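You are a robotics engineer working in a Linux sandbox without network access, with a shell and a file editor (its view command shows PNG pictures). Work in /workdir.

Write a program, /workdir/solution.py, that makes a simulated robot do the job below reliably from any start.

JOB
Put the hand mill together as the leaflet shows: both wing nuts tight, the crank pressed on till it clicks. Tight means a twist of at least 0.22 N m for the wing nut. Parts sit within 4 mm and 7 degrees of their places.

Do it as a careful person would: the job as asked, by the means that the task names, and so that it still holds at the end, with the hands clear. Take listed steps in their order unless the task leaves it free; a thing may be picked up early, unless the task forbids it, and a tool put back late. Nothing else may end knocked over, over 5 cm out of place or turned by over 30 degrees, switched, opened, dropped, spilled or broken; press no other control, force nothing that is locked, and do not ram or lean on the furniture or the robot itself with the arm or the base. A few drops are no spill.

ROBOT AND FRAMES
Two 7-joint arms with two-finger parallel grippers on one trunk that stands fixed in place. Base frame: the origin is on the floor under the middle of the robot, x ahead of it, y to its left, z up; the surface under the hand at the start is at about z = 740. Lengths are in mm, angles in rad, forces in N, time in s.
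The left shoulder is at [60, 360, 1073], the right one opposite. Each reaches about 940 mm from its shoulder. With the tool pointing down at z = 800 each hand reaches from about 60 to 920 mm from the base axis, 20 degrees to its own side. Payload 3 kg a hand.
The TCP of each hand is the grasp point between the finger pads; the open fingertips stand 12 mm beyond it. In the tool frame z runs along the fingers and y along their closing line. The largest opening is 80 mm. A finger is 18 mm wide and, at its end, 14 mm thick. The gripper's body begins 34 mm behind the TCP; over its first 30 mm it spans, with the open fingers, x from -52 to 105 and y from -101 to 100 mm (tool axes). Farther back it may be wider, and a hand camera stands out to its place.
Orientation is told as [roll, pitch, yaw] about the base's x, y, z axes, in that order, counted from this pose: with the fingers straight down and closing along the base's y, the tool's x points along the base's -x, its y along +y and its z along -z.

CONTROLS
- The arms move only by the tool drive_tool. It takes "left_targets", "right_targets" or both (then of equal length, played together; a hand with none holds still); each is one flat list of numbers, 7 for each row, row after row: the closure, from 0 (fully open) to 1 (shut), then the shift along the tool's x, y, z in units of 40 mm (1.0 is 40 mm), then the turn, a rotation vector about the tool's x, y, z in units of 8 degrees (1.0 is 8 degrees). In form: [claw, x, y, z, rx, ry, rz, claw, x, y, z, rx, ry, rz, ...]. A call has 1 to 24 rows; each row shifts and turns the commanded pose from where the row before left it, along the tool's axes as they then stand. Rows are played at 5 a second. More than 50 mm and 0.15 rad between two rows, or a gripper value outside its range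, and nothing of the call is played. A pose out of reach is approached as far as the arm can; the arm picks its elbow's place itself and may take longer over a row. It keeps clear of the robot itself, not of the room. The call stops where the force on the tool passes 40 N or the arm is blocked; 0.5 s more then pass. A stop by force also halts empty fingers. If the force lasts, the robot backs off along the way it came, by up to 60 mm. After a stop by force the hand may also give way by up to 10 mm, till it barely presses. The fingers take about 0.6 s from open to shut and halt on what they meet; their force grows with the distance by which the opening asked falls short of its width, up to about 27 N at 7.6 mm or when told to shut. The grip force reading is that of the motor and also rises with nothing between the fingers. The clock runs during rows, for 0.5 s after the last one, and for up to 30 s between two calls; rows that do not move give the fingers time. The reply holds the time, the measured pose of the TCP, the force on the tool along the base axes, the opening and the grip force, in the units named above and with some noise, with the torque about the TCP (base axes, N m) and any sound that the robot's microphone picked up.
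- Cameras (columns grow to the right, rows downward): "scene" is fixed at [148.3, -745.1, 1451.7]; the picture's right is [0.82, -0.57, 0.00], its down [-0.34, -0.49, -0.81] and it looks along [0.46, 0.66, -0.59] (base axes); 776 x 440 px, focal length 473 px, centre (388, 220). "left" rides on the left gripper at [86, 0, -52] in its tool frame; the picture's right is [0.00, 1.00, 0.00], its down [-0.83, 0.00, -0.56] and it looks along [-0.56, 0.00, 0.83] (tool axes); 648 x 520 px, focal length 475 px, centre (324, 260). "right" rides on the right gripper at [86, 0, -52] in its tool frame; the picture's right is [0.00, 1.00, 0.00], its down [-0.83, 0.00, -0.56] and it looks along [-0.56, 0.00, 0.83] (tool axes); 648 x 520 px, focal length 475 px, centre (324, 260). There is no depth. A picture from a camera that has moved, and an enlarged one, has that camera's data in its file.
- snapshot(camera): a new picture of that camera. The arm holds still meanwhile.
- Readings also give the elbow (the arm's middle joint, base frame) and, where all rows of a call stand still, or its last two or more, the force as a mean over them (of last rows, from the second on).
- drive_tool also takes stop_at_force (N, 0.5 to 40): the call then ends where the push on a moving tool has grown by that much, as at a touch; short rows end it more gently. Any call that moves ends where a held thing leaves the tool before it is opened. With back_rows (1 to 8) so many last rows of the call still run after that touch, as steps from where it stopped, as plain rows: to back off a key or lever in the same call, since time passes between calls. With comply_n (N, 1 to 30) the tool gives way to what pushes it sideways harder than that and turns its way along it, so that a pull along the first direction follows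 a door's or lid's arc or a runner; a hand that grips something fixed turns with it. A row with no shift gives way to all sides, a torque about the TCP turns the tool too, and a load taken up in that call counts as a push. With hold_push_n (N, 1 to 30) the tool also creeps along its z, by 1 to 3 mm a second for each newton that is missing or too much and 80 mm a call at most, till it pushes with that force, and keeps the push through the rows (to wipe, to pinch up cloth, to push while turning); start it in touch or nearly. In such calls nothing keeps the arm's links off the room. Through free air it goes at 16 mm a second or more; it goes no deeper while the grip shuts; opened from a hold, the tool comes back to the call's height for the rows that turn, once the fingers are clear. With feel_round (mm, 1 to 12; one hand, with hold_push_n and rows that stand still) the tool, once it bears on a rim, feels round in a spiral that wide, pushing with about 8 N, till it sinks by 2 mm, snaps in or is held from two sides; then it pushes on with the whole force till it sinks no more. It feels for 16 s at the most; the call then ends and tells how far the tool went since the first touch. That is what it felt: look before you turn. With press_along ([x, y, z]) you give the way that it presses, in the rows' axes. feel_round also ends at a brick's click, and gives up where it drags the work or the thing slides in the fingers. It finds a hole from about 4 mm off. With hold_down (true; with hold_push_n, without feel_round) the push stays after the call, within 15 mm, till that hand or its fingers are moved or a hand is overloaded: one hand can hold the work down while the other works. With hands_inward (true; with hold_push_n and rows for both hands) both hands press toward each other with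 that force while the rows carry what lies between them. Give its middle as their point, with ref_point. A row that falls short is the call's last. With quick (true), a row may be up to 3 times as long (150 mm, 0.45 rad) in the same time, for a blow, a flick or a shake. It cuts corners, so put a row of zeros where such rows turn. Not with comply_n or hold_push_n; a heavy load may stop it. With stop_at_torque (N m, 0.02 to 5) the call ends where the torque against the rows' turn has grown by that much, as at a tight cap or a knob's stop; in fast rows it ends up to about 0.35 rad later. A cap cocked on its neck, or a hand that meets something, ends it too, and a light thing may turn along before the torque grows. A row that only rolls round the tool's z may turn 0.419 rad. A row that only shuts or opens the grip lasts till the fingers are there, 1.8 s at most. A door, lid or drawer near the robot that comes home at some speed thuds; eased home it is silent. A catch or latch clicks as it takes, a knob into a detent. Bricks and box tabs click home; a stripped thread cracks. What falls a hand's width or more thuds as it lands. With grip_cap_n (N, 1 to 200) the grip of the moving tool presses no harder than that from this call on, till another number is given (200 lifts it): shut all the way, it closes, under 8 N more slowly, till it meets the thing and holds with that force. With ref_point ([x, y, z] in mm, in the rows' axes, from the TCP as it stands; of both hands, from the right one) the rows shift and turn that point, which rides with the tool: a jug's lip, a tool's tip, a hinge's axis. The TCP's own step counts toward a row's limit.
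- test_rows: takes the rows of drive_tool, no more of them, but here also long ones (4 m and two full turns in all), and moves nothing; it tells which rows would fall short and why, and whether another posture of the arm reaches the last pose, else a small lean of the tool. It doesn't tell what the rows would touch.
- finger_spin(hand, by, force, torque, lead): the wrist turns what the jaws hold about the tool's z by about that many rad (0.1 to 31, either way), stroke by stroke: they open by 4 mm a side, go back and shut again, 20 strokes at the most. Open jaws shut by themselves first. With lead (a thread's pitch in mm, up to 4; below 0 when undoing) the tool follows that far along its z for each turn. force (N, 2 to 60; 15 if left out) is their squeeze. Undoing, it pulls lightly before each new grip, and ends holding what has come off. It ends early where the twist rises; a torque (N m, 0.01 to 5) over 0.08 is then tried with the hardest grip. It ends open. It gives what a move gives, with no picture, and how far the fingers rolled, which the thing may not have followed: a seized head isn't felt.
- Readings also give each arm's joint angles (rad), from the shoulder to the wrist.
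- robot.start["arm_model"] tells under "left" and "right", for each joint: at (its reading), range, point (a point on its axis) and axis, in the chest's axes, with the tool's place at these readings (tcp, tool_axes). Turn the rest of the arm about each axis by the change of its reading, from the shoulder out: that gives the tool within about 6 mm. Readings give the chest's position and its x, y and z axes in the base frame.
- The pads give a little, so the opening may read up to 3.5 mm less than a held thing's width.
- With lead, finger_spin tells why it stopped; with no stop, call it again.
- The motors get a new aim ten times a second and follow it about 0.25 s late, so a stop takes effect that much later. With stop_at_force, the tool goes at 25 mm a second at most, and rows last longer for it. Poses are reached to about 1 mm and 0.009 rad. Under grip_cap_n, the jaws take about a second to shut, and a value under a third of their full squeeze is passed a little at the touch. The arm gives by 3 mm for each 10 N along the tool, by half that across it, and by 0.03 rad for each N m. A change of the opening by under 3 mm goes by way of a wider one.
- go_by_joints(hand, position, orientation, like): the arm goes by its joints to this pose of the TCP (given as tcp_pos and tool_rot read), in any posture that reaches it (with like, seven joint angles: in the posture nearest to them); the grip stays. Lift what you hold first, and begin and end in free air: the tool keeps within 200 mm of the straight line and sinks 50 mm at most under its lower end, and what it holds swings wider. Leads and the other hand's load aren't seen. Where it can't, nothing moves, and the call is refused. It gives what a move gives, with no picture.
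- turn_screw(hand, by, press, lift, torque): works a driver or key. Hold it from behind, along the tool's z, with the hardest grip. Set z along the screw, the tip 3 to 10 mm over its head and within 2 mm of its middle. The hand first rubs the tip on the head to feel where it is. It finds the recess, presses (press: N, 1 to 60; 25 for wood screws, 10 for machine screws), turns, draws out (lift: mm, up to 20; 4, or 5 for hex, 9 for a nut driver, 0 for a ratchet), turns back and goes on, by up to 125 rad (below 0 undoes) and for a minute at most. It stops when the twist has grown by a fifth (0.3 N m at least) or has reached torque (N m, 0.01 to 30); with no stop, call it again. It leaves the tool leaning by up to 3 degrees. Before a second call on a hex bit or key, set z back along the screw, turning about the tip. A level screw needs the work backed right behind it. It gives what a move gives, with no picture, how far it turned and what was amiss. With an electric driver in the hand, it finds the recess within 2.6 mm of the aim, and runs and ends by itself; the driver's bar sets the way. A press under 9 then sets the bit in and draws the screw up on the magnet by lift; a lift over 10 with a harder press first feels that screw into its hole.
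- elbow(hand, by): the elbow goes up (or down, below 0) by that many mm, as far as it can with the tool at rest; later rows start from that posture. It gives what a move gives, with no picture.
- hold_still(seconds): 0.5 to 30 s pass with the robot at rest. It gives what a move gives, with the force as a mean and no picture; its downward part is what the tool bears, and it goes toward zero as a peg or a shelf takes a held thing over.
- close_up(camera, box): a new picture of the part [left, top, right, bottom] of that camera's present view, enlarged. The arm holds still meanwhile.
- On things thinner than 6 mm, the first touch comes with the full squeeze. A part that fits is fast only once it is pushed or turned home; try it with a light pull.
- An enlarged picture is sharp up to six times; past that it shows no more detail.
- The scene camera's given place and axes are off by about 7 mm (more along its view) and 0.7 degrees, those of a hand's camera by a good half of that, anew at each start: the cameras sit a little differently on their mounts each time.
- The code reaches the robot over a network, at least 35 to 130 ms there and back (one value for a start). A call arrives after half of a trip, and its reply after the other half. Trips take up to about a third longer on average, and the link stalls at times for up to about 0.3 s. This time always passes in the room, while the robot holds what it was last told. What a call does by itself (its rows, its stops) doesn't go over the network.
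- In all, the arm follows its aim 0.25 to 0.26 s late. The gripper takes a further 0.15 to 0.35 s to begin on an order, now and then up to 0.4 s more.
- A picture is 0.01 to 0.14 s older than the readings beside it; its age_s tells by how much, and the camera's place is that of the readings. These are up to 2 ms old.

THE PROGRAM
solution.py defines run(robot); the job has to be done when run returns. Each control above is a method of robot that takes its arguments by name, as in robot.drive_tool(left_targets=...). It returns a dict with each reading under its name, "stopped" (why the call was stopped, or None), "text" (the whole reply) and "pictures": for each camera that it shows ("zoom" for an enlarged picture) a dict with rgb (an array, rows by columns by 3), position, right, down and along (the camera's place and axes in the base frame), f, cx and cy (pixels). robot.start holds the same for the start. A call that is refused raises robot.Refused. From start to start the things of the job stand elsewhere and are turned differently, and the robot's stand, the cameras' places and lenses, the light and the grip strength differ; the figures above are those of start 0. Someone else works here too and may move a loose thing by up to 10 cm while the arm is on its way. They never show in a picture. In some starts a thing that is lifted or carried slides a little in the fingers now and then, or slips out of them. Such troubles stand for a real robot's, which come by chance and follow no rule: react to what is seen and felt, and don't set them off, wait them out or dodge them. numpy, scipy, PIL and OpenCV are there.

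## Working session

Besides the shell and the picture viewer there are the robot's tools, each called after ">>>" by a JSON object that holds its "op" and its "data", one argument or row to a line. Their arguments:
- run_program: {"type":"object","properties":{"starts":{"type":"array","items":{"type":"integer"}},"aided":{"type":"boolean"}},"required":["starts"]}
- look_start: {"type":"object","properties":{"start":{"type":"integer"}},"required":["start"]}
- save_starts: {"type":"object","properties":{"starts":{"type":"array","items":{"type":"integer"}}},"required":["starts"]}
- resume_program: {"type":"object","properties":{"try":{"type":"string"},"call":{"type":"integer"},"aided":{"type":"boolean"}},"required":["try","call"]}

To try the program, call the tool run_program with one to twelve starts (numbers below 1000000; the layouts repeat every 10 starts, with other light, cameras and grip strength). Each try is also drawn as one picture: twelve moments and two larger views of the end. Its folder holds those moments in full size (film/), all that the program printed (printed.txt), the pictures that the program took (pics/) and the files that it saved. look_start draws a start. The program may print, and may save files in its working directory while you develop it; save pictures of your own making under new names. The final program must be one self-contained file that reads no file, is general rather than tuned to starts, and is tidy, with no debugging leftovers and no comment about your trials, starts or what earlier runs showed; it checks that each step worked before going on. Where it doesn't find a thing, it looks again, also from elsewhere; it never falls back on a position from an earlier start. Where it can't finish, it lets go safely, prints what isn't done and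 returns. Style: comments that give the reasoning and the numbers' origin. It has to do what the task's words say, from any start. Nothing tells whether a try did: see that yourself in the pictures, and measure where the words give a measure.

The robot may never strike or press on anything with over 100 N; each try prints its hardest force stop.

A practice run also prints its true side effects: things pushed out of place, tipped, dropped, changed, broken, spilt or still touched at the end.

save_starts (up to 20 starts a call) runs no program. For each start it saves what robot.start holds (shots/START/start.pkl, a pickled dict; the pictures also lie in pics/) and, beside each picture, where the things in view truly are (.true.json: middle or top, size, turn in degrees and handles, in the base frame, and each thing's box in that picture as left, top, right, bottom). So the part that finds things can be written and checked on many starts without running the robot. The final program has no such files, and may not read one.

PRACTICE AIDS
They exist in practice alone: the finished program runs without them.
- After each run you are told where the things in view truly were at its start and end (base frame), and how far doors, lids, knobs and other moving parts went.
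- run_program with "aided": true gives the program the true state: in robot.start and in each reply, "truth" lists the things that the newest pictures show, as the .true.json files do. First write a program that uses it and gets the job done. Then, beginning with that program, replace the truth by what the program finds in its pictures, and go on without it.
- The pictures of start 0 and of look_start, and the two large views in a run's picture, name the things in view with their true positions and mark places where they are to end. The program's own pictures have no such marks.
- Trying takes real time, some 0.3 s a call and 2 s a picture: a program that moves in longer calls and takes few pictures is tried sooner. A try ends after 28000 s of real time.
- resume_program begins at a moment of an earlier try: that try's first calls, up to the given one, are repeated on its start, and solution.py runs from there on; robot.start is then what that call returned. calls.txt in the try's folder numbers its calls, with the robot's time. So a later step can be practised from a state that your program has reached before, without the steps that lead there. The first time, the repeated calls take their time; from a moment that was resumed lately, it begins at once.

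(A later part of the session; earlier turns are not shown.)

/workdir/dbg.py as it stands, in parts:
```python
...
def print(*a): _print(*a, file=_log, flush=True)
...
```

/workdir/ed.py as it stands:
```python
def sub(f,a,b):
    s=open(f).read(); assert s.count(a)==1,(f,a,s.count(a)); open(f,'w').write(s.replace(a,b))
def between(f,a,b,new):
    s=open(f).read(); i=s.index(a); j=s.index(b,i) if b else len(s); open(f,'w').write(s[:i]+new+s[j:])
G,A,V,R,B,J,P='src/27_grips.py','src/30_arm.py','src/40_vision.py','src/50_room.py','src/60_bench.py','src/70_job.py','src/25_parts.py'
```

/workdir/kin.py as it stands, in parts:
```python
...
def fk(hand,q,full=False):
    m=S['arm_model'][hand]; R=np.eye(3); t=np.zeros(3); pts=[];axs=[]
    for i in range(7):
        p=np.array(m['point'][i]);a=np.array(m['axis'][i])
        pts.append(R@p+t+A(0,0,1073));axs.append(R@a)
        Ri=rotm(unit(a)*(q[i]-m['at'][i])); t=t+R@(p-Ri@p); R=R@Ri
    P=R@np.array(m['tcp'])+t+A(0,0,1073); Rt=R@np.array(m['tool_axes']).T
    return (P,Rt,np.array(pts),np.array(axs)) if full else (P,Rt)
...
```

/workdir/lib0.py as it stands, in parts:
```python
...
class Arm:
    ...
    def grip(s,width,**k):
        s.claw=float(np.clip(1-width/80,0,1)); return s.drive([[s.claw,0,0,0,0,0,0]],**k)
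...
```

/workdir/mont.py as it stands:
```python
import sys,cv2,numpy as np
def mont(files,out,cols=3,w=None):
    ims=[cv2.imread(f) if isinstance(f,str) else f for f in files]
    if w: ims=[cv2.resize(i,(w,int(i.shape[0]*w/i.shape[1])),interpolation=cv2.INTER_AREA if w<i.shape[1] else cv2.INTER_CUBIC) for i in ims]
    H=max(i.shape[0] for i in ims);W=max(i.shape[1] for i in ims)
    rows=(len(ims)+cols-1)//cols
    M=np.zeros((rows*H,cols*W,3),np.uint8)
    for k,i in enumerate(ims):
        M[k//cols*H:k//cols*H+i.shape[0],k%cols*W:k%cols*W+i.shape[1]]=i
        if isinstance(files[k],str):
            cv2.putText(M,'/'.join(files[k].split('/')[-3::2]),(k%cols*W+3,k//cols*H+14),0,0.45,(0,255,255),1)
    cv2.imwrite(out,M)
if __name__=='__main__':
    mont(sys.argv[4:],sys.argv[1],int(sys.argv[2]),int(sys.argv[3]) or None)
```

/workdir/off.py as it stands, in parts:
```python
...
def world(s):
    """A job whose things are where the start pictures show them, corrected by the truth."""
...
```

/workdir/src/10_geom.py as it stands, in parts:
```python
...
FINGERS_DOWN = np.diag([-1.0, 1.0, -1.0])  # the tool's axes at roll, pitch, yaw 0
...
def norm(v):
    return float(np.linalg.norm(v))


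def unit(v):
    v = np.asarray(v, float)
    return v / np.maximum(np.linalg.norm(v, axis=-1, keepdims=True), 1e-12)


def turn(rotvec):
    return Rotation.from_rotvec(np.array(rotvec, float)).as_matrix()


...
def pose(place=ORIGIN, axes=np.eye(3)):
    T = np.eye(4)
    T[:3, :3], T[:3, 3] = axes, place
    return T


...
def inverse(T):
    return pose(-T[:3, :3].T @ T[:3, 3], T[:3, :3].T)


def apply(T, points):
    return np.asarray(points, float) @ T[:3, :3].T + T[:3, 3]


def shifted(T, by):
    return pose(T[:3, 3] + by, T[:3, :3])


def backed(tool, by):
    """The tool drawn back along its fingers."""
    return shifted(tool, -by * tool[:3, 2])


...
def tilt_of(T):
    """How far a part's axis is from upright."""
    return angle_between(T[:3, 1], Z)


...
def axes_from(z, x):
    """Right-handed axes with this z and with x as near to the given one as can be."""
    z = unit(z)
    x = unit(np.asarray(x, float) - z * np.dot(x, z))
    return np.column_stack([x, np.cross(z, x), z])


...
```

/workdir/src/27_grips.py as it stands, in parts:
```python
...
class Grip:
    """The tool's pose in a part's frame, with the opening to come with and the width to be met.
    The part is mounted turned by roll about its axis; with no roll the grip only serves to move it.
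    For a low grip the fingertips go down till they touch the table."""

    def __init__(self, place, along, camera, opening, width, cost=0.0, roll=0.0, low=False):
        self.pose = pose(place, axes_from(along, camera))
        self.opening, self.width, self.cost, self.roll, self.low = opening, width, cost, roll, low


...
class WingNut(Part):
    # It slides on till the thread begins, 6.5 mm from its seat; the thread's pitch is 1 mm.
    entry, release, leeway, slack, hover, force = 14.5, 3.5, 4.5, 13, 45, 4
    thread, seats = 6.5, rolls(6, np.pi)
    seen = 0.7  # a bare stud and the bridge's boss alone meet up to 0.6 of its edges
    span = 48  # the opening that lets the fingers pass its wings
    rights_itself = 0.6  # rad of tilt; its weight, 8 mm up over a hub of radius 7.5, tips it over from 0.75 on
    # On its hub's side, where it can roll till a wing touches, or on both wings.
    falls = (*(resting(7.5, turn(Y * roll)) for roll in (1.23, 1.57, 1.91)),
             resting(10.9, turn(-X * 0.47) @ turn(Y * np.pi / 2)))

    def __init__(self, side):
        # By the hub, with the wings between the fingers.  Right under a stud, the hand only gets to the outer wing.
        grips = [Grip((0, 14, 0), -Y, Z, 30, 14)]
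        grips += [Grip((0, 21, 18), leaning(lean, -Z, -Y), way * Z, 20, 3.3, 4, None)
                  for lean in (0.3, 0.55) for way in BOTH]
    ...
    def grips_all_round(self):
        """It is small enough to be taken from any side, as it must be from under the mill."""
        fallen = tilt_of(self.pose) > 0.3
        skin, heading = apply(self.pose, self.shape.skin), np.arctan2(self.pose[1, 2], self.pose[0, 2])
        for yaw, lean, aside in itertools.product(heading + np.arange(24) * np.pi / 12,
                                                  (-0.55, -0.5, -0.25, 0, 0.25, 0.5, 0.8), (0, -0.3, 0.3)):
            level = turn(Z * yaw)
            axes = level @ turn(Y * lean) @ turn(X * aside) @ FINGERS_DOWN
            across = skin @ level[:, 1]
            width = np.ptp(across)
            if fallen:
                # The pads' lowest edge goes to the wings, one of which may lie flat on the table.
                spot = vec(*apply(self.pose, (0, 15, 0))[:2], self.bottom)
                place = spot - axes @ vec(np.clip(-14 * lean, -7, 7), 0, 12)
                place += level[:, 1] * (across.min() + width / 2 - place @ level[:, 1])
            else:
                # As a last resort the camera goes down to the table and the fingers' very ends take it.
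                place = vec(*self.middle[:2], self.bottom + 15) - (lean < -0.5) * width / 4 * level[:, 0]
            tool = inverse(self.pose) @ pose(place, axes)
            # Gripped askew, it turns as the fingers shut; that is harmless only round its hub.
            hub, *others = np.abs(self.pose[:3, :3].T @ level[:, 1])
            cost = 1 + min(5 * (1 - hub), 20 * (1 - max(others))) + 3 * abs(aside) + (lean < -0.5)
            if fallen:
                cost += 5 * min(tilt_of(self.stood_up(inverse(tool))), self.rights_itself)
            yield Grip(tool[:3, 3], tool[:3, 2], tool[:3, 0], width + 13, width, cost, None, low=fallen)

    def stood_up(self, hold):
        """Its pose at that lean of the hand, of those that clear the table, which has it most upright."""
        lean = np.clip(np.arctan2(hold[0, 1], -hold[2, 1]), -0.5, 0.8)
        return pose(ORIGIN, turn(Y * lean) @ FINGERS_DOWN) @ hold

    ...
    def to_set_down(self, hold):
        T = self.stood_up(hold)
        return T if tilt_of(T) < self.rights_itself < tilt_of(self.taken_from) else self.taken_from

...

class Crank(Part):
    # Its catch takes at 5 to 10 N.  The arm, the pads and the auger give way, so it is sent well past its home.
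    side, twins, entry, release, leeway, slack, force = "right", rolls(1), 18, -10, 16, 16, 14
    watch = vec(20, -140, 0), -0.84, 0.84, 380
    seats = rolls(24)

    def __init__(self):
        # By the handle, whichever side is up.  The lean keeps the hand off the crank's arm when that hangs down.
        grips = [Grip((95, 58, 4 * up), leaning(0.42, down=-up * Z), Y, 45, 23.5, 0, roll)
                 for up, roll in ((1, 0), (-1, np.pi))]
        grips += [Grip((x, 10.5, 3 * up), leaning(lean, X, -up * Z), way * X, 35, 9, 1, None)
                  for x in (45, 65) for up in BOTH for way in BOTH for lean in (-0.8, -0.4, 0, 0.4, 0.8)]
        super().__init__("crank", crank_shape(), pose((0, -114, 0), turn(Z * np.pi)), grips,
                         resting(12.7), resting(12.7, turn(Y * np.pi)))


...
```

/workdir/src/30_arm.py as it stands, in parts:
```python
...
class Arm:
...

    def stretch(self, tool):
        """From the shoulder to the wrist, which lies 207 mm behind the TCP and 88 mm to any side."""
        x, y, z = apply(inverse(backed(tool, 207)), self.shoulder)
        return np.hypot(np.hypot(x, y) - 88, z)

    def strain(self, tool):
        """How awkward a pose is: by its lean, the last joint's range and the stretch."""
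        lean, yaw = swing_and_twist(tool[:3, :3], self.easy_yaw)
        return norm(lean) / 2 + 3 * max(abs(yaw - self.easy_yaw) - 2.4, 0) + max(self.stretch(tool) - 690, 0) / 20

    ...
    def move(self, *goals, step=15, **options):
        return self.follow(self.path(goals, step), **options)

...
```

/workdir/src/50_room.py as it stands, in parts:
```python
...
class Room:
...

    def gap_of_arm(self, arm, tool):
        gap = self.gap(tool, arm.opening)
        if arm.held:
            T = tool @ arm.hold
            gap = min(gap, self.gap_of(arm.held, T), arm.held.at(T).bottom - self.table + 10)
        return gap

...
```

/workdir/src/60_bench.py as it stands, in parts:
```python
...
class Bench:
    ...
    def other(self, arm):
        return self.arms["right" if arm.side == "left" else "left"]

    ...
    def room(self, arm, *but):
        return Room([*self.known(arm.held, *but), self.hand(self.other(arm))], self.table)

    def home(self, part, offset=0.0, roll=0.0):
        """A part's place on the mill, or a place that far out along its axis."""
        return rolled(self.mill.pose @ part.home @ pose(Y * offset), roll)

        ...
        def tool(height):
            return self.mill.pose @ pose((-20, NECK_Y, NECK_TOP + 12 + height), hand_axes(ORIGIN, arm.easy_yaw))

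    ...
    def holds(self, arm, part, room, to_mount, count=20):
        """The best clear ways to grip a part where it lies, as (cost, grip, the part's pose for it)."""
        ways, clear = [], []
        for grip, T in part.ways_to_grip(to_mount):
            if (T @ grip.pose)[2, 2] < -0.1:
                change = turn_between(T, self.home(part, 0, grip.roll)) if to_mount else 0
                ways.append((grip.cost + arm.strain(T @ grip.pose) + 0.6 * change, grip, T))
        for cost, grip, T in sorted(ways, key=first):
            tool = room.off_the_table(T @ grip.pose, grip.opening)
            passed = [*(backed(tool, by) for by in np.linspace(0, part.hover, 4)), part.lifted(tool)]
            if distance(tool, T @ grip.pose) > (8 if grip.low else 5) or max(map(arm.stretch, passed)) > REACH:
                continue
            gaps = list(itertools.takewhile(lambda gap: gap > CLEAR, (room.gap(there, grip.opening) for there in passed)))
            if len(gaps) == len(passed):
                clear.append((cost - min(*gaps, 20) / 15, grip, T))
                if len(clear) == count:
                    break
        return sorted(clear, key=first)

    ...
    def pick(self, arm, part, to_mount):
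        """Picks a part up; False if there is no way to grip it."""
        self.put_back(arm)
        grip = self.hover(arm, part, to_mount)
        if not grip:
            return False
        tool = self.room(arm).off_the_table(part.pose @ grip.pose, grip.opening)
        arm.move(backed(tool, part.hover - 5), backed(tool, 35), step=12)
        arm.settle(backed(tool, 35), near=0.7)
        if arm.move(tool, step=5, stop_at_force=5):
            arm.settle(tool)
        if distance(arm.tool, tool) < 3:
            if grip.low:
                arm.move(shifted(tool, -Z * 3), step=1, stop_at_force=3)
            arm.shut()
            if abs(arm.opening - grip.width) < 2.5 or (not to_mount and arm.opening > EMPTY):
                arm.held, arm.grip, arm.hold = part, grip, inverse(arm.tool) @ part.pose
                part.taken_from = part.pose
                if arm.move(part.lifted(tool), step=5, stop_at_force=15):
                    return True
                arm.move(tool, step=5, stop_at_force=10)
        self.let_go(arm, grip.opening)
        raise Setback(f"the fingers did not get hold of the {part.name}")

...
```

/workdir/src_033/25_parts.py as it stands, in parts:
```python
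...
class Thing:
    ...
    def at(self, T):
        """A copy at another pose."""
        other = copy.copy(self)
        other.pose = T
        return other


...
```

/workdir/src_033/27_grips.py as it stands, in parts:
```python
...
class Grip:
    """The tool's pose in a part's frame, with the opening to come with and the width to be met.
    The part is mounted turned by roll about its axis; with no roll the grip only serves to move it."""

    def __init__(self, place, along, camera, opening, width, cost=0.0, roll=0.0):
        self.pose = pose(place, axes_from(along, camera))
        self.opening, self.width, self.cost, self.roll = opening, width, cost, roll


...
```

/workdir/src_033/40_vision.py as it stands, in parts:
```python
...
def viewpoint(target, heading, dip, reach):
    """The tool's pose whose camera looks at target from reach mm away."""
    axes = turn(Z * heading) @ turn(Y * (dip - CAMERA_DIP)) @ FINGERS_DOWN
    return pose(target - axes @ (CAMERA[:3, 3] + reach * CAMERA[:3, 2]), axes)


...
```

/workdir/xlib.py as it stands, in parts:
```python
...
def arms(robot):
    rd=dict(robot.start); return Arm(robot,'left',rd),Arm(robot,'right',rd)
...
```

```bash
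cd /workdir && cat src/40_vision.py; cat off.py; cat t7.py; cat t16.py; cat kin.py
```

```text
# ----------------------------------------------------------------------------
# Seeing: things are found by their silhouettes in colour, then measured by their edges.
# ----------------------------------------------------------------------------
CAMERA = pose((86, 0, -52), axes_from((-0.5614, 0, 0.8276), Y))  # a hand's camera in its tool frame
CAMERA_DIP = 0.975  # of its view below the level, when the fingers point down


class Camera:
    """What is learnt about a hand's camera: how it really sits, and the table's colour in it."""

    def __init__(self, picture):
        self.f, self.size = picture["f"], vec(*picture["rgb"].shape[1::-1])
        self.mount = np.eye(4)
        self.table_colour = None

    def box_round(self, tool, point, radius):
        """The part of the picture that shows a ball round a point, for an enlargement."""
        q = apply(inverse(tool @ CAMERA @ self.mount), point)
        half = self.size / 2 * np.clip(2 * radius * self.f / q[2] / self.size[1], 1 / 6, 1)
        middle = np.clip(q[:2] / q[2] * self.f + self.size / 2, half, self.size - half)
        return [int(n) for n in (*middle - half, *middle + half)]


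def viewpoint(target, heading, dip, reach):
    """The tool's pose whose camera looks at target from reach mm away."""
    axes = turn(Z * heading) @ turn(Y * (dip - CAMERA_DIP)) @ FINGERS_DOWN
    return pose(target - axes @ (CAMERA[:3, 3] + reach * CAMERA[:3, 2]), axes)


def ramp(value, low, high):
    return np.clip((value - low) / (high - low), 0, 1)


class View:
    def __init__(self, picture, camera, blinds):
        axes = np.column_stack([picture[name] for name in ("right", "down", "along")])
        self.given = squared_up(pose(picture["position"], axes))
        self.camera, self.blinds = camera, blinds  # blinds: the hands, which hide things
        self.jitter = np.eye(4)  # the arm's reading is off by a few tenths of a mm in each posture
        self.f, self.centre = picture["f"], vec(picture["cx"], picture["cy"]) - 0.5
        # In logarithms a shadow or a colour cast is a mere offset.
        self.log = cv2.GaussianBlur(np.log(np.asarray(picture["rgb"], np.float32) + 10), (0, 0), 0.8)
        self.size = vec(*self.log.shape[1::-1])

    @property
    def pose(self):
        return self.given @ self.camera.mount @ self.jitter

    def project(self, points):
        q = apply(inverse(self.pose), points)
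        return q[..., :2] / np.maximum(q[..., 2:], 1) * self.f + self.centre

    def on_level(self, pixels, z):
        T = self.pose
        pixels = np.asarray(pixels, float)
        rays = np.concatenate([(pixels - self.centre) / self.f, np.ones_like(pixels[..., :1])], -1) @ T[:3, :3].T
        return T[:3, 3] + rays * (z - T[2, 3]) / np.minimum(rays[..., 2:], -1e-6)

    def inside(self, pixels, border=0):
        return np.all((pixels >= border) & (pixels <= self.size - 1 - border), -1)

    def lumps(self, thing):
        return [(colour, self.project(apply(thing.pose, corners))) for colour, corners in thing.shape.lumps]

    def covered(self, things, grow=5):
        """The pixels on these things or on a hand."""
        mask = np.zeros(self.log.shape[:2], np.uint8)
        for thing in [*things, *self.blinds]:
            for (_, corners), (_, pixels) in zip(thing.shape.lumps, self.lumps(thing)):
                if apply(inverse(self.pose) @ thing.pose, corners)[:, 2].min() > 10:
                    fill(mask, pixels)
        return cv2.dilate(mask, np.ones((grow, grow), np.uint8)) > 0

    def colours(self):
        """For each colour a map from 0 to 1.  The table is the yardstick: against it steel and
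        paper are 0.3 to 0.5 less warm, the bridge 0.8 redder, brass 0.6 and light wood 0.15 yellower."""
        red, green, blue = np.moveaxis(self.log, 2, 0)
        tones = np.dstack([red - green, green - blue, (red + green + blue) / 3])
        if self.camera.table_colour is None:
            ahead = self.on_level(np.dstack(np.indices(red.shape)[::-1]), TABLE_GUESS)
            self.camera.table_colour = np.median(tones[in_work_area(ahead) & ~self.covered([])], 0)
        warm, yellow, light = np.moveaxis(tones - self.camera.table_colour, 2, 0)
        plain = ramp(warm, 0.4, 0.25)
        return {"grey": ramp(-warm - yellow, 0.08, 0.2), "red": 1 - plain,
                "brass": ramp(yellow, 0.22, 0.36) * plain,
                "wood": ramp(yellow + 0.15 * light, 0.07, 0.16) * plain}

    def edge_points(self, thing, others):
        """The thing's edges that are in sight: places, pixels, normals in the picture."""
        eye = self.pose[:3, 3]
        spacing = max(thing.shape.size / 70, 3 * norm(thing.middle - eye) / self.f)
        places, tangents, outs = thing.shape.outline(apply(inverse(thing.pose), eye), spacing)
        # Lifted a little off their own surface, so that it does not hide them.
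        lifted, tangents = apply(thing.pose, places + 0.25 * outs), tangents @ thing.pose[:3, :3].T
        places = apply(thing.pose, places)
        pixels = self.project(places)
        seen = self.inside(pixels, 5)
        for other in [thing, *others, *self.blinds]:
            back = inverse(other.pose)
            seen[seen] = ~other.shape.hides(apply(back, lifted[seen]), apply(back, eye))
        along = unit(self.project(places + 0.01 * tangents) - pixels)
        return places[seen], pixels[seen], along[seen] @ [[0, -1], [1, 0]]

    def steps(self, pixels, normals, reach):
        """The four strongest colour steps along each normal: offsets in pixels, and weights."""
        offsets = np.arange(-reach - 2, reach + 3, dtype=np.float32)
        profile = 0
        for aside in (-3, -1.5, 0, 1.5, 3):
            where = (pixels + aside * normals @ [[0, 1], [-1, 0]])[:, None] + normals[:, None] * offsets[:, None]
            profile = profile + cv2.remap(self.log, where.astype(np.float32), None, cv2.INTER_LINEAR,
                                          borderMode=cv2.BORDER_REPLICATE) / 5
        slope = (profile[:, 2:] - profile[:, :-2]) / 2
        grey = slope.mean(2)
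        # A change of hue counts more than one of brightness, which a shadow makes too.
        strength = np.sqrt(grey ** 2 + 6 * ((slope - grey[..., None]) ** 2).sum(2))
        before, here, after = strength[:, :-2], strength[:, 1:-1], strength[:, 2:]
        peak = np.where((here > before) & (here >= after), here, 0)
        fraction = 0.5 * (before - after) / np.minimum(before - 2 * here + after, -1e-9)
        best = np.argsort(-peak, 1)[:, :4]
        peak = np.take_along_axis(peak, best, 1)
        return (np.take_along_axis(offsets[2:-2] + np.clip(fraction, -0.5, 0.5), best, 1),
                peak ** 2 / (peak ** 2 + 0.035 ** 2))


def fill(mask, pixels):
    cv2.fillConvexPoly(mask, cv2.convexHull(np.round(pixels * 8).astype(np.int32)), 1, shift=3)


# Where things can stand: between the table's near edge and its far one, and within the arms' reach.
TABLE_GUESS = 740


def in_work_area(points):
    return (points[..., 0] > 470) & (points[..., 0] < 1120) & (np.abs(points[..., 1]) < 720)


class Silhouettes:
    """Matches the silhouettes of a shape against the colours of a view, shrunk to a handy size."""

    def __init__(self, view, thing, known, table):
        self.view, self.thing = view, thing
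        span = thing.shape.size * view.f / norm(view.on_level(view.centre, table) - view.pose[:3, 3])
        self.scale = min(1.0, 70 / span)
        self.span = span
        free = ~view.covered(known)
        self.pad = int(3 * span * self.scale) + 80
        # +1 on the colour, -1 off it, 0 where something hides the table or the picture ends.
        self.maps = {colour: np.pad(cv2.resize(((2 * view.colours[colour] - 1) * free).astype(np.float32), None,
                                               fx=self.scale, fy=self.scale, interpolation=cv2.INTER_AREA), self.pad)
                     for colour in {colour for colour, _ in thing.shape.lumps}}

    def match(self, T, reach):
        """Slides the silhouette of pose T by up to reach pixels.  Returns the best score, from 1
        (its colours inside and none of them round it) down, and the pose for it."""
        thing = self.thing.at(T)
        lumps = [(colour, (pixels + 0.5) * self.scale - 0.5 + self.pad) for colour, pixels in self.view.lumps(thing)]
        every = np.vstack([pixels for _, pixels in lumps])
        low, high = np.floor(every.min(0)).astype(int) - 4, np.ceil(every.max(0)).astype(int) + 5
        reach = int(reach * self.scale) + 1
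        if low.min() < reach or np.any(high + reach > next(iter(self.maps.values())).shape[::-1]):
            return -1.0, T
        masks = {colour: np.zeros((high - low)[::-1], np.uint8) for colour in self.maps}
        for colour, pixels in lumps:
            fill(masks[colour], pixels - low)
        layers = sum(masks.values())
        scores = 0
        for colour, mask in masks.items():
            inner = (mask > 0) & (layers == 1)
            ring = (cv2.dilate(mask, np.ones((7, 7), np.uint8)) > 0) & (layers == 0)
            kernel = (inner - ring * inner.sum() / max(ring.sum(), 1)) / (2 * max((layers == 1).sum(), 1))
            window = self.maps[colour][low[1] - reach:high[1] + reach, low[0] - reach:high[0] + reach]
            scores = scores + cv2.matchTemplate(window, kernel.astype(np.float32), cv2.TM_CCORR)
        _, score, _, where = cv2.minMaxLoc(scores)
        middle = thing.middle
        moved = self.view.on_level(self.view.project(middle) + (vec(*where) - reach) / self.scale, middle[2])
        return score, shifted(T, moved - middle)

    def search(self, rests, table):
        """The best poses in each part of the picture that has some of the colour, best first."""
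        cell = max(60, 0.6 * self.span)
        found = []
        main = self.maps[self.thing.shape.lumps[0][0]]
        for pixel in itertools.product(*(np.arange(cell / 2, end + cell / 2, cell) for end in self.view.size)):
            (u0, v0), (u1, v1) = (((vec(*pixel) + s * 0.7 * cell) * self.scale + self.pad).astype(int) for s in (-1, 1))
            if (main[v0:v1, u0:u1] > 0).sum() < 0.012 * (self.span * self.scale) ** 2:
                continue
            for rest, period in rests:
                middle = apply(rest, self.thing.shape.middle)
                spot = self.view.on_level(pixel, table + middle[2])
                if in_work_area(spot):
                    tries = [self.match(pose(spot, turn(Z * yaw)) @ shifted(rest, -middle), cell / 2)
                             for yaw in np.arange(0, period, np.pi / 12)]
                    found += sorted(tries, key=lambda pair: -pair[0])[:2]
        found = [self.polish(T) for score, T in sorted(found, key=lambda pair: -pair[0])[:12] if score > 0.2]
        return [T for _, T in sorted(found, key=lambda pair: -pair[0])]

    def polish(self, T):
        """Tries finer turns at the place where the silhouette was found."""
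        middle = apply(T, self.thing.shape.middle)
        return max((self.match(pose(middle, turn(Z * yaw)) @ shifted(T, -middle), 0.15 * self.span)
                    for yaw in np.linspace(-0.2, 0.2, 9)), key=lambda pair: pair[0])


class Loose:
    """A thing whose pose is to be fitted: it may shift and turn along the axes of frame, by about slack."""

    def __init__(self, thing, frame, slack):
        self.thing, self.frame, self.slack = thing, frame, slack


HELD_STILL = [1e-3] * 3 + [1e-5] * 3
JITTER = [0.3] * 3 + [0.0007] * 3
MOUNT = [4] * 3 + [0.01] * 3  # the cameras' given places are off by this much


def fit(views, loose, scales, others=(), cameras=()):
    """Moves the loose things, and the mounts of these cameras, till their edges lie on the colour
    steps in the views.  Each edge point is drawn to the steps within about scale mm, and the
    scale is narrowed round by round.  Returns for each thing the share of its edges that was met."""
    slack = np.concatenate([item.slack for item in loose] + [JITTER] * len(views) + [MOUNT] * len(cameras))
    total = np.zeros(len(slack))
    things = [item.thing for item in loose]
    for view in views:
        view.jitter = np.eye(4)
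    for scale in scales:
        rows, offsets, weights, owners, widths = [], [], [], [], []
        for (v, view), (t, item) in itertools.product(enumerate(views), enumerate(loose)):
            places, pixels, normals = view.edge_points(item.thing, [o for o in (*things, *others) if o is not item.thing])
            if len(places) < 4:
                continue
            q = apply(inverse(view.pose), places)
            pixel_mm = q[:, 2] / view.f
            width = np.maximum(scale, 0.6 * pixel_mm)
            offset, weight = view.steps(pixels, normals, int(3 * np.median(width / pixel_mm)) + 2)
            # How far an edge moves along its normal, in mm at its depth, as its place moves.
            slope = np.column_stack([normals, -(normals * q[:, :2]).sum(1) / q[:, 2]])
            local = slope @ view.pose[:3, :3].T @ item.frame[:3, :3]
            row = np.zeros((len(places), len(slack) // 6, 6))
            row[:, t] = np.hstack([local, np.cross(apply(inverse(item.frame), places), local)])
            row[:, len(loose) + v] = -np.hstack([slope, np.cross(q, slope)])
            if view.camera in cameras:
                row[:, len(loose) + len(views) + cameras.index(view.camera)] = row[:, len(loose) + v]
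            rows.append(row.reshape(len(places), -1))
            offsets.append(offset * pixel_mm[:, None])
            weights.append(weight)
            widths.append(width)
            owners.append(np.full(len(places), t))
        if not rows:
            return [0.0] * len(loose)
        rows, offsets, weights, owners, widths = map(np.concatenate, (rows, offsets, weights, owners, widths))
        change = np.zeros(len(slack))
        for _ in range(8):
            share = weights * np.exp(-0.5 * ((offsets - (rows @ change)[:, None]) / widths[:, None]) ** 2)
            share /= share.sum(1, keepdims=True) + 0.15  # the rest stands for "none of these"
            # Neighbouring points err alike, so each counts less than its own scatter would allow.
            trust = share / (0.4 + widths[:, None]) ** 2
            change = np.linalg.solve(rows.T @ (rows * trust.sum(1)[:, None]) + np.diag(slack ** -2.0),
                                     rows.T @ (trust * offsets).sum(1) - total / slack ** 2)
        total += change
        changes = iter(nudge(six) for six in change.reshape(-1, 6))
        for item in loose:
            item.thing.pose = squared_up(item.frame @ next(changes) @ inverse(item.frame) @ item.thing.pose)
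        for view in views:
            view.jitter = view.jitter @ next(changes)
        for camera in cameras:
            camera.mount = camera.mount @ next(changes)
    return [float(share[owners == t].sum() / max((owners == t).sum(), 20)) for t in range(len(loose))]
import pickle,json,time,sys,glob
for f in sorted(glob.glob('/workdir/src/*.py')): exec(open(f).read())
from mont import mont
np.set_printoptions(precision=1,suppress=True,linewidth=170)
class Fake:
    Refused=Exception
    def __init__(s,n): s.start=pickle.load(open(f'/workdir/shots/{n}/start.pkl','rb'))
    def test_rows(s,**k): return {'text':'every row is in reach'}
def draw(view,things):
    im=np.clip(np.exp(view.log)-10,0,255).astype(np.uint8)[:,:,::-1].copy()
    for t in things:
        for u,v in view.edge_points(t,[o for o in things if o is not t])[1]: cv2.circle(im,(int(u*16),int(v*16)),10,(0,255,0),-1,cv2.LINE_AA,4)
    return im
MILLS={0:(650,-130),1:(650,-130),2:(650,-30),3:(650,-30),4:(650,-130),5:(650,-80),6:(700,-80),7:(650,-30),8:(650,-80),9:(650,70)}
def world(s):
    """A job whose things are where the start pictures show them, corrected by the truth."""
    import os
    j=Job(Fake(s)); f=f'/workdir/v/w{s}.pkl'; things=[j.mill,j.leaflet,j.block,j.rack,*j.parts]
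    if os.path.exists(f):
        for t,T in zip(things,pickle.load(open(f,'rb'))): t.pose=T
    else:
        tr=[]
        for c in ('scene','left','right'):
            for t in json.load(open(f'/workdir/shots/{s}/pics/000_{c}.true.json'))['things']:
                if not any(u['centre']==t['centre'] for u in tr): tr.append(t)
        j.mill.pose=pose((*MILLS[s%10],880))
        v=j.view(j.arms['right'],j.robot.start['pictures']['right']); j.sight(v,j.leaflet); j.sight(v,j.block)
        for p in j.parts:
            t=[t for t in tr if p.name.split()[0] in t['name']][0]; tr.remove(t); a=np.radians(t['yaw'])
            R={'auger':turn(Z*a),'eared':np.eye(3),'hubbed':np.eye(3),'bridge':turn(Z*(a-np.pi/2)),'wing':turn(Z*(a+np.pi/2))@UPRIGHT,'crank':turn(Z*(a-np.pi))@turn(X*np.pi),'hopper':UPRIGHT}[p.name.split()[0]]
            p.pose=pose(vec(*t['centre'])-R@p.shape.middle,R)
        j.rack.pose=j.parts[1].pose
        pickle.dump([t.pose for t in things],open(f,'wb'))
    for a in j.arms.values():
        a.readings[a.side+'_tcp_pos']=[560,520*a.sign,1080]; a.readings[a.side+'_tool_rot']=[0,0,0]
    return j
exec(open('off.py').read())
for s in range(10):
    j=world(s); o=[]
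    for p in j.parts:
        arm=j.arms[p.side]; t0=time.time()
        h=j.holds(arm,p,j.room(arm,p),True); w=j.in_the_way(p) if p in j.parts[3:] else False
        o.append(f"{p.name[:5]}:{len(h)}/g{p.grips.index(h[0][1]) if h else '-'}" + (f"*t{np.degrees(turn_between(h[0][2],p.pose)):.0f}" if h and 'plate' in p.name else ''))
        if w:
            m=j.holds(arm,p,j.room(arm,p),False); o[-1]+=f" WAY({len(m)})"
            if m:
                _,g,T=m[0]; p.pose=p.taken_from=T; arm.held,arm.grip,arm.hold=p,g,inverse(j.room(arm).off_the_table(T@g.pose,g.opening))@T; t0=time.time(); f=j.free_places(arm,p); arm.held=None
                o[-1]+=f" ->{len(f)} {p.at(f[0]).middle[:2].round() if f else ''} {time.time()-t0:.1f}s"
                if f: p.pose=f[0]
    print(s,'; '.join(o))
exec(open('off.py').read())
from multiprocessing import Pool
def one(a):
    s,k,r,n=a; rng=np.random.default_rng(n)
    j=world(s); p=j.parts[k]; rests=(*p.rests,*p.falls)
    for q in j.parts[:k]: q.pose=j.home(q); q.on_mill=q.done=True
    arm=j.arms['left']; room=j.room(arm,p); rest,per=rests[r]
    for _ in range(200):
        xy=(*rng.normal((60 if k==5 else -60,65),45),-140)
        T=pose(apply(j.mill.pose,xy),turn(Z*rng.uniform(0,7)))@shifted(rest,-apply(rest,p.shape.middle)*(1,1,0))
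        if room.gap_of(p,T)>4 and xy[0]>-125: break
    p.pose=T
    def ok(a,m,*b): return [(c,g) for c,g,T in j.holds(a,p,j.room(a,p,*b),m) if abs(swing_and_twist((T@g.pose)[:3,:3],a.easy_yaw)[1]-a.easy_yaw)<2.7]
    if ok(arm,True): return 'direct',xy,0
    for a in j.arms.values():
        h=ok(a,False)
        if h: return a.side+('-up' if r and tilt_of(p.stood_up(inverse(h[0][1].pose)))<.6 else '')+('-wing' if h[0][1].width<5 else ''),xy,h[0][0]
    return ('neighbour' if any(ok(arm,False,q) for q in j.parts[k+1:] if distance(q.pose,T)<250) else 'none'),xy,0
if __name__=='__main__':
    import collections
    with Pool(2) as P:
        for k,r in ((4,0),(5,0),(4,1),(5,3)):
            t0=time.time(); R=P.map(one,[((0,2,3,5,6,8,9)[n%7],k,r,n+100*r) for n in range(56)])
            print(k,r,dict(collections.Counter(x[0] for x in R)),'none:',[np.round(x[1][:2]).astype(int).tolist() for x in R if x[0]=='none'],'costs',np.percentile([x[2] for x in R if x[2]],[20,50,80,100]),'%.0fs'%(time.time()-t0),flush=True)
import pickle,numpy as np
from lib0 import *
S=pickle.load(open('/workdir/shots/0/start.pkl','rb'))
def fk(hand,q,full=False):
    m=S['arm_model'][hand]; R=np.eye(3); t=np.zeros(3); pts=[];axs=[]
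    for i in range(7):
        p=np.array(m['point'][i]);a=np.array(m['axis'][i])
        pts.append(R@p+t+A(0,0,1073));axs.append(R@a)
        Ri=rotm(unit(a)*(q[i]-m['at'][i])); t=t+R@(p-Ri@p); R=R@Ri
    P=R@np.array(m['tcp'])+t+A(0,0,1073); Rt=R@np.array(m['tool_axes']).T
    return (P,Rt,np.array(pts),np.array(axs)) if full else (P,Rt)
def ik(hand,P,Rt,q0=None,it=300):
    m=S['arm_model'][hand]; rg=np.array(m['range']); q=np.array(m['at'] if q0 is None else q0,float); mid=rg.mean(1); half=(rg[:,1]-rg[:,0])/2
    for k in range(it):
        p,R,pts,axs=fk(hand,q,True)
        e=np.r_[(P-p)/300,rotv(Rt@R.T)]
        J=np.vstack([np.cross(axs,p-pts).T/300,axs.T])
        Ji=J.T@np.linalg.inv(J@J.T+1e-3*np.eye(6))
        n=np.linalg.norm(e); 
        dq=Ji@(e*min(1,0.2/max(n,1e-9)))+(np.eye(7)-Ji@J)@(-0.1*((q-mid)/half)**3)*(k<it-30)
        q=np.clip(q+dq,rg[:,0],rg[:,1])
    return q,n*300,np.min(np.minimum(q-rg[:,0],rg[:,1]-q))
if __name__=='__main__':
    np.set_printoptions(precision=2,suppress=True,linewidth=150)
    print(fk('left',[0.056,1.119,0.187,0.492,-0.159,1.541,-1.34])[0],[848.9,271.4,1000.2])
    print(fk('left',[0.054,0.942,0.028,1.115,0.017,1.632,0.073])[0],[707.2,305.9,863.])
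    print(fk('right',[-0.316,0.325,0.094,2.065,-0.037,0.756,-1.297])[0],[634.7,-489.6,915.4])
    for P in ([600,-60,910],[720,-60,910],[600,140,910],[720,140,910]):
        for x in ([0,0,1],[1,0,0],[-1,0,0],[0,0,-1]):
            print('nut',P,x,*ik('left',A(*P),frame([0,-1,0],x)))
    for P in ([910,178,820],[960,303,820],[910,453,820],[660,-60,940],[660,140,940]):
        for pit in (0,-0.3,-0.5,-0.7):
            print('plate',P,pit,*ik('left',A(*P),rpy2R([0,pit,0])))
```

```bash
cd /workdir && cp -r src src_040 && cat > e6.py <<'EOF'
from ed import *
# 1/2: fallen nuts
sub(G,'''    The part is mounted turned by roll about its axis; with no roll the grip only serves to move it.
    For a low grip the fingertips go down till they touch the table."""

    def __init__(self, place, along, camera, opening, width, cost=0.0, roll=0.0, low=False):
        self.pose = pose(place, axes_from(along, camera))
        self.opening, self.width, self.cost, self.roll, self.low = opening, width, cost, roll, low
''','''    The part is mounted turned by roll about its axis; with no roll the grip only serves to move it."""

    def __init__(self, place, along, camera, opening, width, cost=0.0, roll=0.0):
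        self.pose = pose(place, axes_from(along, camera))
        self.opening, self.width, self.cost, self.roll = opening, width, cost, roll
''')
sub(G,'''    rights_itself = 0.6  # rad of tilt; its weight, 8 mm up over a hub of radius 7.5, tips it over from 0.75 on
''','')
sub(G,'''                place += level[:, 1] * (across.min() + width / 2 - place @ level[:, 1])
''','''                place += level[:, 1] * (across.min() + width / 2 - place @ level[:, 1])
                place += Z * (width + 13) / 2 * abs(aside)  # the lower finger counts
''')
sub(G,'''                cost += 5 * min(tilt_of(self.stood_up(inverse(tool))), self.rights_itself)
            yield Grip(tool[:3, 3], tool[:3, 2], tool[:3, 0], width + 13, width, cost, None, low=fallen)
''','''                cost += 6 * tilt_of(self.stood_up(inverse(tool)))
            yield Grip(tool[:3, 3], tool[:3, 2], tool[:3, 0], width + 13, width, cost, None)
''')
between(G,'''        return T if tilt_of(T) < self.rights_itself''','''

class Crank''','''        return T if tilt_of(T) < tilt_of(self.taken_from) - 0.6 else self.taken_from

    def settled(self, T):
        """It tips over to the nearest rest: on its hub's face, on its hub's side or on its wings."""
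        excess = min((tilt_of(T) - tilt for tilt in (0, np.pi / 2, 2.04)), key=abs)
        tipped = pose(T[:3, 3], turn(unit(np.cross(T[:3, 1], Z)) * excess) @ T[:3, :3])
        return shifted(tipped, Z * (self.at(T).bottom - self.at(tipped).bottom))
''')
sub(B,'''(8 if grip.low else 5)''','5')
sub(B,'''            if grip.low:
                arm.move(shifted(tool, -Z * 3), step=1, stop_at_force=3)
''','')
# 3: forearm
between(A,'    def stretch(self, tool):','    def strain','''    def wrist(self, tool):
        """The wrist's bend lies 207 mm behind the TCP and 88 mm to the side where the arm comes from."""
        return apply(pose(backed(tool, 207)[:3, 3], axes_from(tool[:3, 2], self.shoulder - tool[:3, 3])), X * 88)

    def stretch(self, tool):
        return norm(self.wrist(tool) - self.shoulder)

    def forearm(self, tool):
        """The middles of balls that cover the wrist's housing, which bulges to one side, and the
        forearm.  That is taken to point at the shoulder; with the elbow up it is higher."""
        wrist = self.wrist(tool)
        aside, back = unit(np.cross(wrist - tool[:3, 3], tool[:3, 2])), unit(self.shoulder - wrist)
        return wrist + np.array([(0, 0), (75, 0), (75, 100), (60, 170), (0, 260)]) @ [aside, back]

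''')
sub(R,'''    def gap_of_arm(self, arm, tool):
        gap = self.gap(tool, arm.opening)
''','''    def gap_of_forearm(self, arm, tool):
        middles = arm.forearm(tool)
        return min(self.tree.query(middles)[0].min(), middles[:, 2].min() - self.table) - 60

    def gap_of_arm(self, arm, tool):
        gap = min(self.gap(tool, arm.opening), self.gap_of_forearm(arm, tool))
''')
EOF
python3 e6.py && cat > t19.py <<'EOF'
exec(open('off.py').read())
for s in range(10):
    j=world(s); o=[]
    for p in j.parts:
        arm=j.arms[p.side]; room=j.room(arm,p)
        h=j.holds(arm,p,room,True) or j.holds(arm,p,room,False)
        c,g,T=h[0]; a=room.gap_of_forearm(arm,T@g.pose)
        g=g if g.roll is not None else p.grips[0]
        b=min(room.gap_of_forearm(arm,j.home(p,off,g.roll)@g.pose) for off in (p.release,p.entry+16))
        ob=j.other(arm); t,hd,dip,re_=p.watch; c=room.gap_of_forearm(ob,viewpoint(apply(j.mill.pose,t),hd,dip,re_))
        p.pose=j.home(p,0,np.pi/2*isinstance(p,Crank))
        o.append('%s %.0f/%.0f/%.0f'%(p.name[:4],a,b,c))
    print(s,'; '.join(o))
EOF
python3 t19.py
```

```text
0 auge 160/130/-43; eare 109/142/-43; hubb 108/139/-43; brid 97/157/-43; wing 155/110/31; wing 162/105/10; cran 112/162/314; hopp 158/223/269
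1 auge 139/130/-43; eare 109/142/-43; hubb 109/139/-43; brid 100/157/-43; wing 162/110/31; wing 97/105/10; cran 130/223/314; hopp 163/223/269
2 auge 170/131/28; eare 115/139/28; hubb 120/136/28; brid 35/155/28; wing 43/110/91; wing 74/105/83; cran 119/163/272; hopp 155/225/221
3 auge 160/131/28; eare 97/139/28; hubb 118/136/28; brid 91/158/28; wing 50/110/91; wing 162/105/83; cran 114/163/272; hopp 113/225/221
4 auge 154/130/-43; eare 95/142/-43; hubb 107/139/-43; brid 117/157/-43; wing 91/110/31; wing 162/105/10; cran 132/162/314; hopp 142/223/269
5 auge 145/130/-5; eare 111/141/-5; hubb 102/138/-5; brid 56/158/-5; wing 142/110/61; wing 162/105/49; cran 142/163/291; hopp 113/224/260
6 auge 155/131/-9; eare 104/139/-9; hubb 32/137/-9; brid 57/158/-9; wing 68/108/47; wing 162/103/51; cran 113/163/278; hopp 78/224/236
7 auge 158/131/28; eare 98/139/28; hubb 116/136/28; brid 93/158/28; wing 162/110/91; wing 91/105/83; cran 107/163/272; hopp 120/225/221
8 auge 158/130/-5; eare 111/141/-5; hubb 113/138/-5; brid 126/158/-5; wing 68/110/61; wing 162/105/49; cran 118/163/291; hopp 149/224/260
9 auge 160/132/102; eare 106/135/102; hubb 122/134/102; brid 104/160/102; wing 44/110/164; wing 82/105/155; cran 109/166/246; hopp 133/227/142
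```

```bash
cd /workdir && sed -i 's/c=room.gap_of_forearm(ob/c=j.room(ob).gap_of_forearm(ob/' t19.py && python3 t19.py | cut -c1-200; grep -n "leant" runs/*/printed.txt runs/*/*.txt 2>/dev/null | head; ls runs | tail -8
```

```text
0 auge 160/130/305; eare 109/142/305; hubb 108/139/305; brid 97/157/305; wing 155/110/317; wing 162/105/290; cran 112/162/264; hopp 158/223/373
1 auge 139/130/305; eare 109/142/305; hubb 109/139/305; brid 100/157/305; wing 162/110/317; wing 97/105/290; cran 130/223/264; hopp 163/223/373
2 auge 170/131/305; eare 115/139/305; hubb 120/136/305; brid 35/155/305; wing 43/110/316; wing 74/105/295; cran 119/163/347; hopp 155/225/373
3 auge 160/131/305; eare 97/139/305; hubb 118/136/305; brid 91/158/305; wing 50/110/316; wing 162/105/295; cran 114/163/347; hopp 113/225/373
4 auge 154/130/305; eare 95/142/305; hubb 107/139/305; brid 117/157/305; wing 91/110/317; wing 162/105/290; cran 132/162/264; hopp 142/223/373
5 auge 145/130/305; eare 111/141/305; hubb 102/138/305; brid 56/158/305; wing 142/110/317; wing 162/105/293; cran 142/163/306; hopp 113/224/373
6 auge 155/131/305; eare 104/139/305; hubb 32/137/305; brid 57/158/305; wing 68/108/317; wing 162/103/294; cran 113/163/292; hopp 78/224/373
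7 auge 158/131/305; eare 98/139/305; hubb 116/136/305; brid 93/158/305; wing 162/110/316; wing 91/105/295; cran 107/163/347; hopp 120/225/373
8 auge 158/130/305; eare 111/141/305; hubb 113/138/305; brid 126/158/305; wing 68/110/317; wing 162/105/293; cran 118/163/306; hopp 149/224/373
9 auge 160/132/306; eare 106/135/306; hubb 122/134/306; brid 104/160/306; wing 44/110/315; wing 82/105/295; cran 109/166/365; hopp 133/227/366
runs/011_start0/printed.txt:5:touch 205.1 [593.6  -0.3 898. ] F [-0.1  0.  -0.1] T [0.04 0.   0.  ] w 14.2 26.8 stopped in row 3 (left hand): the arm was blocked; the commanded pose is now the measured  ['the left forearm leant on something, up to 15 N', 'hardest press of base, trunk or arm so far: 34 N', 'stops so far: 8']
runs/011_start0/printed.txt:5:touch 205.1 [593.6  -0.3 898. ] F [-0.1  0.  -0.1] T [0.04 0.   0.  ] w 14.2 26.8 stopped in row 3 (left hand): the arm was blocked; the commanded pose is now the measured  ['the left forearm leant on something, up to 15 N', 'hardest press of base, trunk or arm so far: 34 N', 'stops so far: 8']
runs/037_start79/log.txt:68:     [ 454 #368] STOP None ['the left forearm leant on something, up to 22 N'] [-0.4  0.9 -1.2] [832.  282.5 760.7] 34.0
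runs/037_start79/log.txt:69:     [ 456 #369] STOP stopped in row 1 (left hand): the arm was blocked (forearm on something outside); the commanded pose is now the measured one ['the left forearm leant on something, up to 33 N'] [-0.2  0.1 -0.4] [832.8 283.2 760.1] 34.0
runs/037_start79/log.txt:71:     [ 457 #370] STOP None ['the left forearm leant on something, up to 10 N'] [ 0.2  0.1 -0.2] [832.5 283.3 759.9] 34.0
runs/037_start79/log.txt:72:     [ 458 #371] STOP None ['the left forearm leant on something, up to 7 N'] [ 0.  -0.2  0.2] [823.2 273.5 807.1] 34.0
036_start0
037_start71
037_start72
037_start76
037_start79
038_start79
039_start79
040_start79
```

```bash
cd /workdir && ls runs/037_start79 | grep -v '^d' | head; sed -n 366,370p runs/037_start79/calls.txt | cut -c1-400; ls runs/038_start79 runs/039_start79 runs/040_start79 | grep -v '^d0' | head -30; cat runs/038_start79/printed.txt | head -20 | cut -c1-300;  cat runs/039_start79/printed.txt | head -20 | cut -c1-300
```

```text
calls.txt
film
film.png
log.txt
pics
printed.txt
solution.py
366 453.6 s drive_tool
367 454.4 s drive_tool
368 456.4 s drive_tool
369 457.4 s drive_tool
370 458.2 s drive_tool
runs/038_start79:
calls.txt
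film
film.png
my_right.png
my_scene.png
pics
printed.txt
solution.py

runs/039_start79:
calls.txt
film
film.png
pics
printed.txt
solution.py

runs/040_start79:
calls.txt
film
film.png
pics
printed.txt
solution.py
left_tcp_pos [832.1, 282.4, 760.9]
left_tool_rot [-0.021, -0.269, 0.78]
left_force [0.2, 0.6, -2.8]
left_torque [0.04, 0.05, -0.03]
left_opening 34.0
left_grasp_force 0.0
left_joint angles [0.733, 1.391, -0.963, 1.192, 0.998, 0.853, 0.56]
left_elbow [342.4, 199.3, 1081.6]
left joints allow a turn about the tool's z of [4.887, -1.571]
[820.0, 315.0, 751.0] -98.0 [821.6 315.6 799.1]
395.1 14.3 None (array([ 0.8, -0.3,  2.9]), 0)
397.2 0.0 stopped in row 4 (left hand): the held thing left the tool; the commanded pose is now the measured one (array([-26.6,  -5.1,  80.9]), 0)
398.8 0.0 None (array([-84.4, -17.7,  71.5]), 0)
400.4 0.0 None (array([-129.1,  -36.5,   30.7]), 0)
402.1 0.0 None (array([-152.4,  -55.3,  -39.4]), 0)
403.1 0.0 None (array([-153.5,  -63.3,  -59.1]), 0)
404.0 0.0 None (array([-152.9,  -61.4,  -59. ]), 0)
405.4 0.0 None (array([-151.9,  -23. ,  -60.8]), 0)
406.7 0.0 None (array([-153.6,  -61.9,  -56.4]), 0)
408.1 0.0 None (array([-153. ,  -20. ,  -59.5]), 0)
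409.4 0.0 None (array([-153.6,  -62.5,  -58.4]), 0)
410.8 0.0 None (array([-153. ,  -22. ,  -59.4]), 0)
412.1 0.0 None (array([-152.4,  -62.3,  -59.3]), 0)
413.5 0.0 None (array([-152.3,  -21.9,  -59. ]), 0)
```

```bash
cd /workdir && cat > t20.py <<'EOF'
exec(open('off.py').read())
j=world(9); arm=j.arms['left']
for p in j.parts[:4]: p.pose=j.home(p)
T=pose((832.1,282.4,760.9),Rotation.from_euler('xyz',[-0.021,-0.269,0.78]).as_matrix()@FINGERS_DOWN)
room=j.room(arm); print(arm.forearm(T), room.tree.query(arm.forearm(T))[0]-60, arm.stretch(T))
import kin
P,R,pts,axs=kin.fk('left',[0.733, 1.391, -0.963, 1.192, 0.998, 0.853, 0.56],True); print(P,pts,axs*10)
EOF
python3 t20.py
```

```text
[[705.3 266.  945.9]
 [691.7 193.9 930.2]
 [594.5 208.1 949.3]
 [529.3 232.4 965.8]
 [452.7 302.8 995.6]] [ 90.9  22.2  43.6  85.4 187.8] 664.3543325112757
[832.47 282.18 760.24] [[  60.    360.   1073.  ]
 [  60.    360.   1073.  ]
 [ 291.07  151.98 1129.49]
 [ 342.64  196.63 1083.16]
 [ 706.49  229.5   938.97]
 [ 706.49  229.5   938.97]
 [ 812.08  265.03  856.62]] [[  0.     0.   -10.  ]
 [  6.69   7.43   0.  ]
 [ -7.31   6.58  -1.79]
 [  2.73   5.23   8.08]
 [ -8.51  -2.6    4.56]
 [ -2.29   9.66   1.23]
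 [ -2.04  -1.72   9.64]]
```

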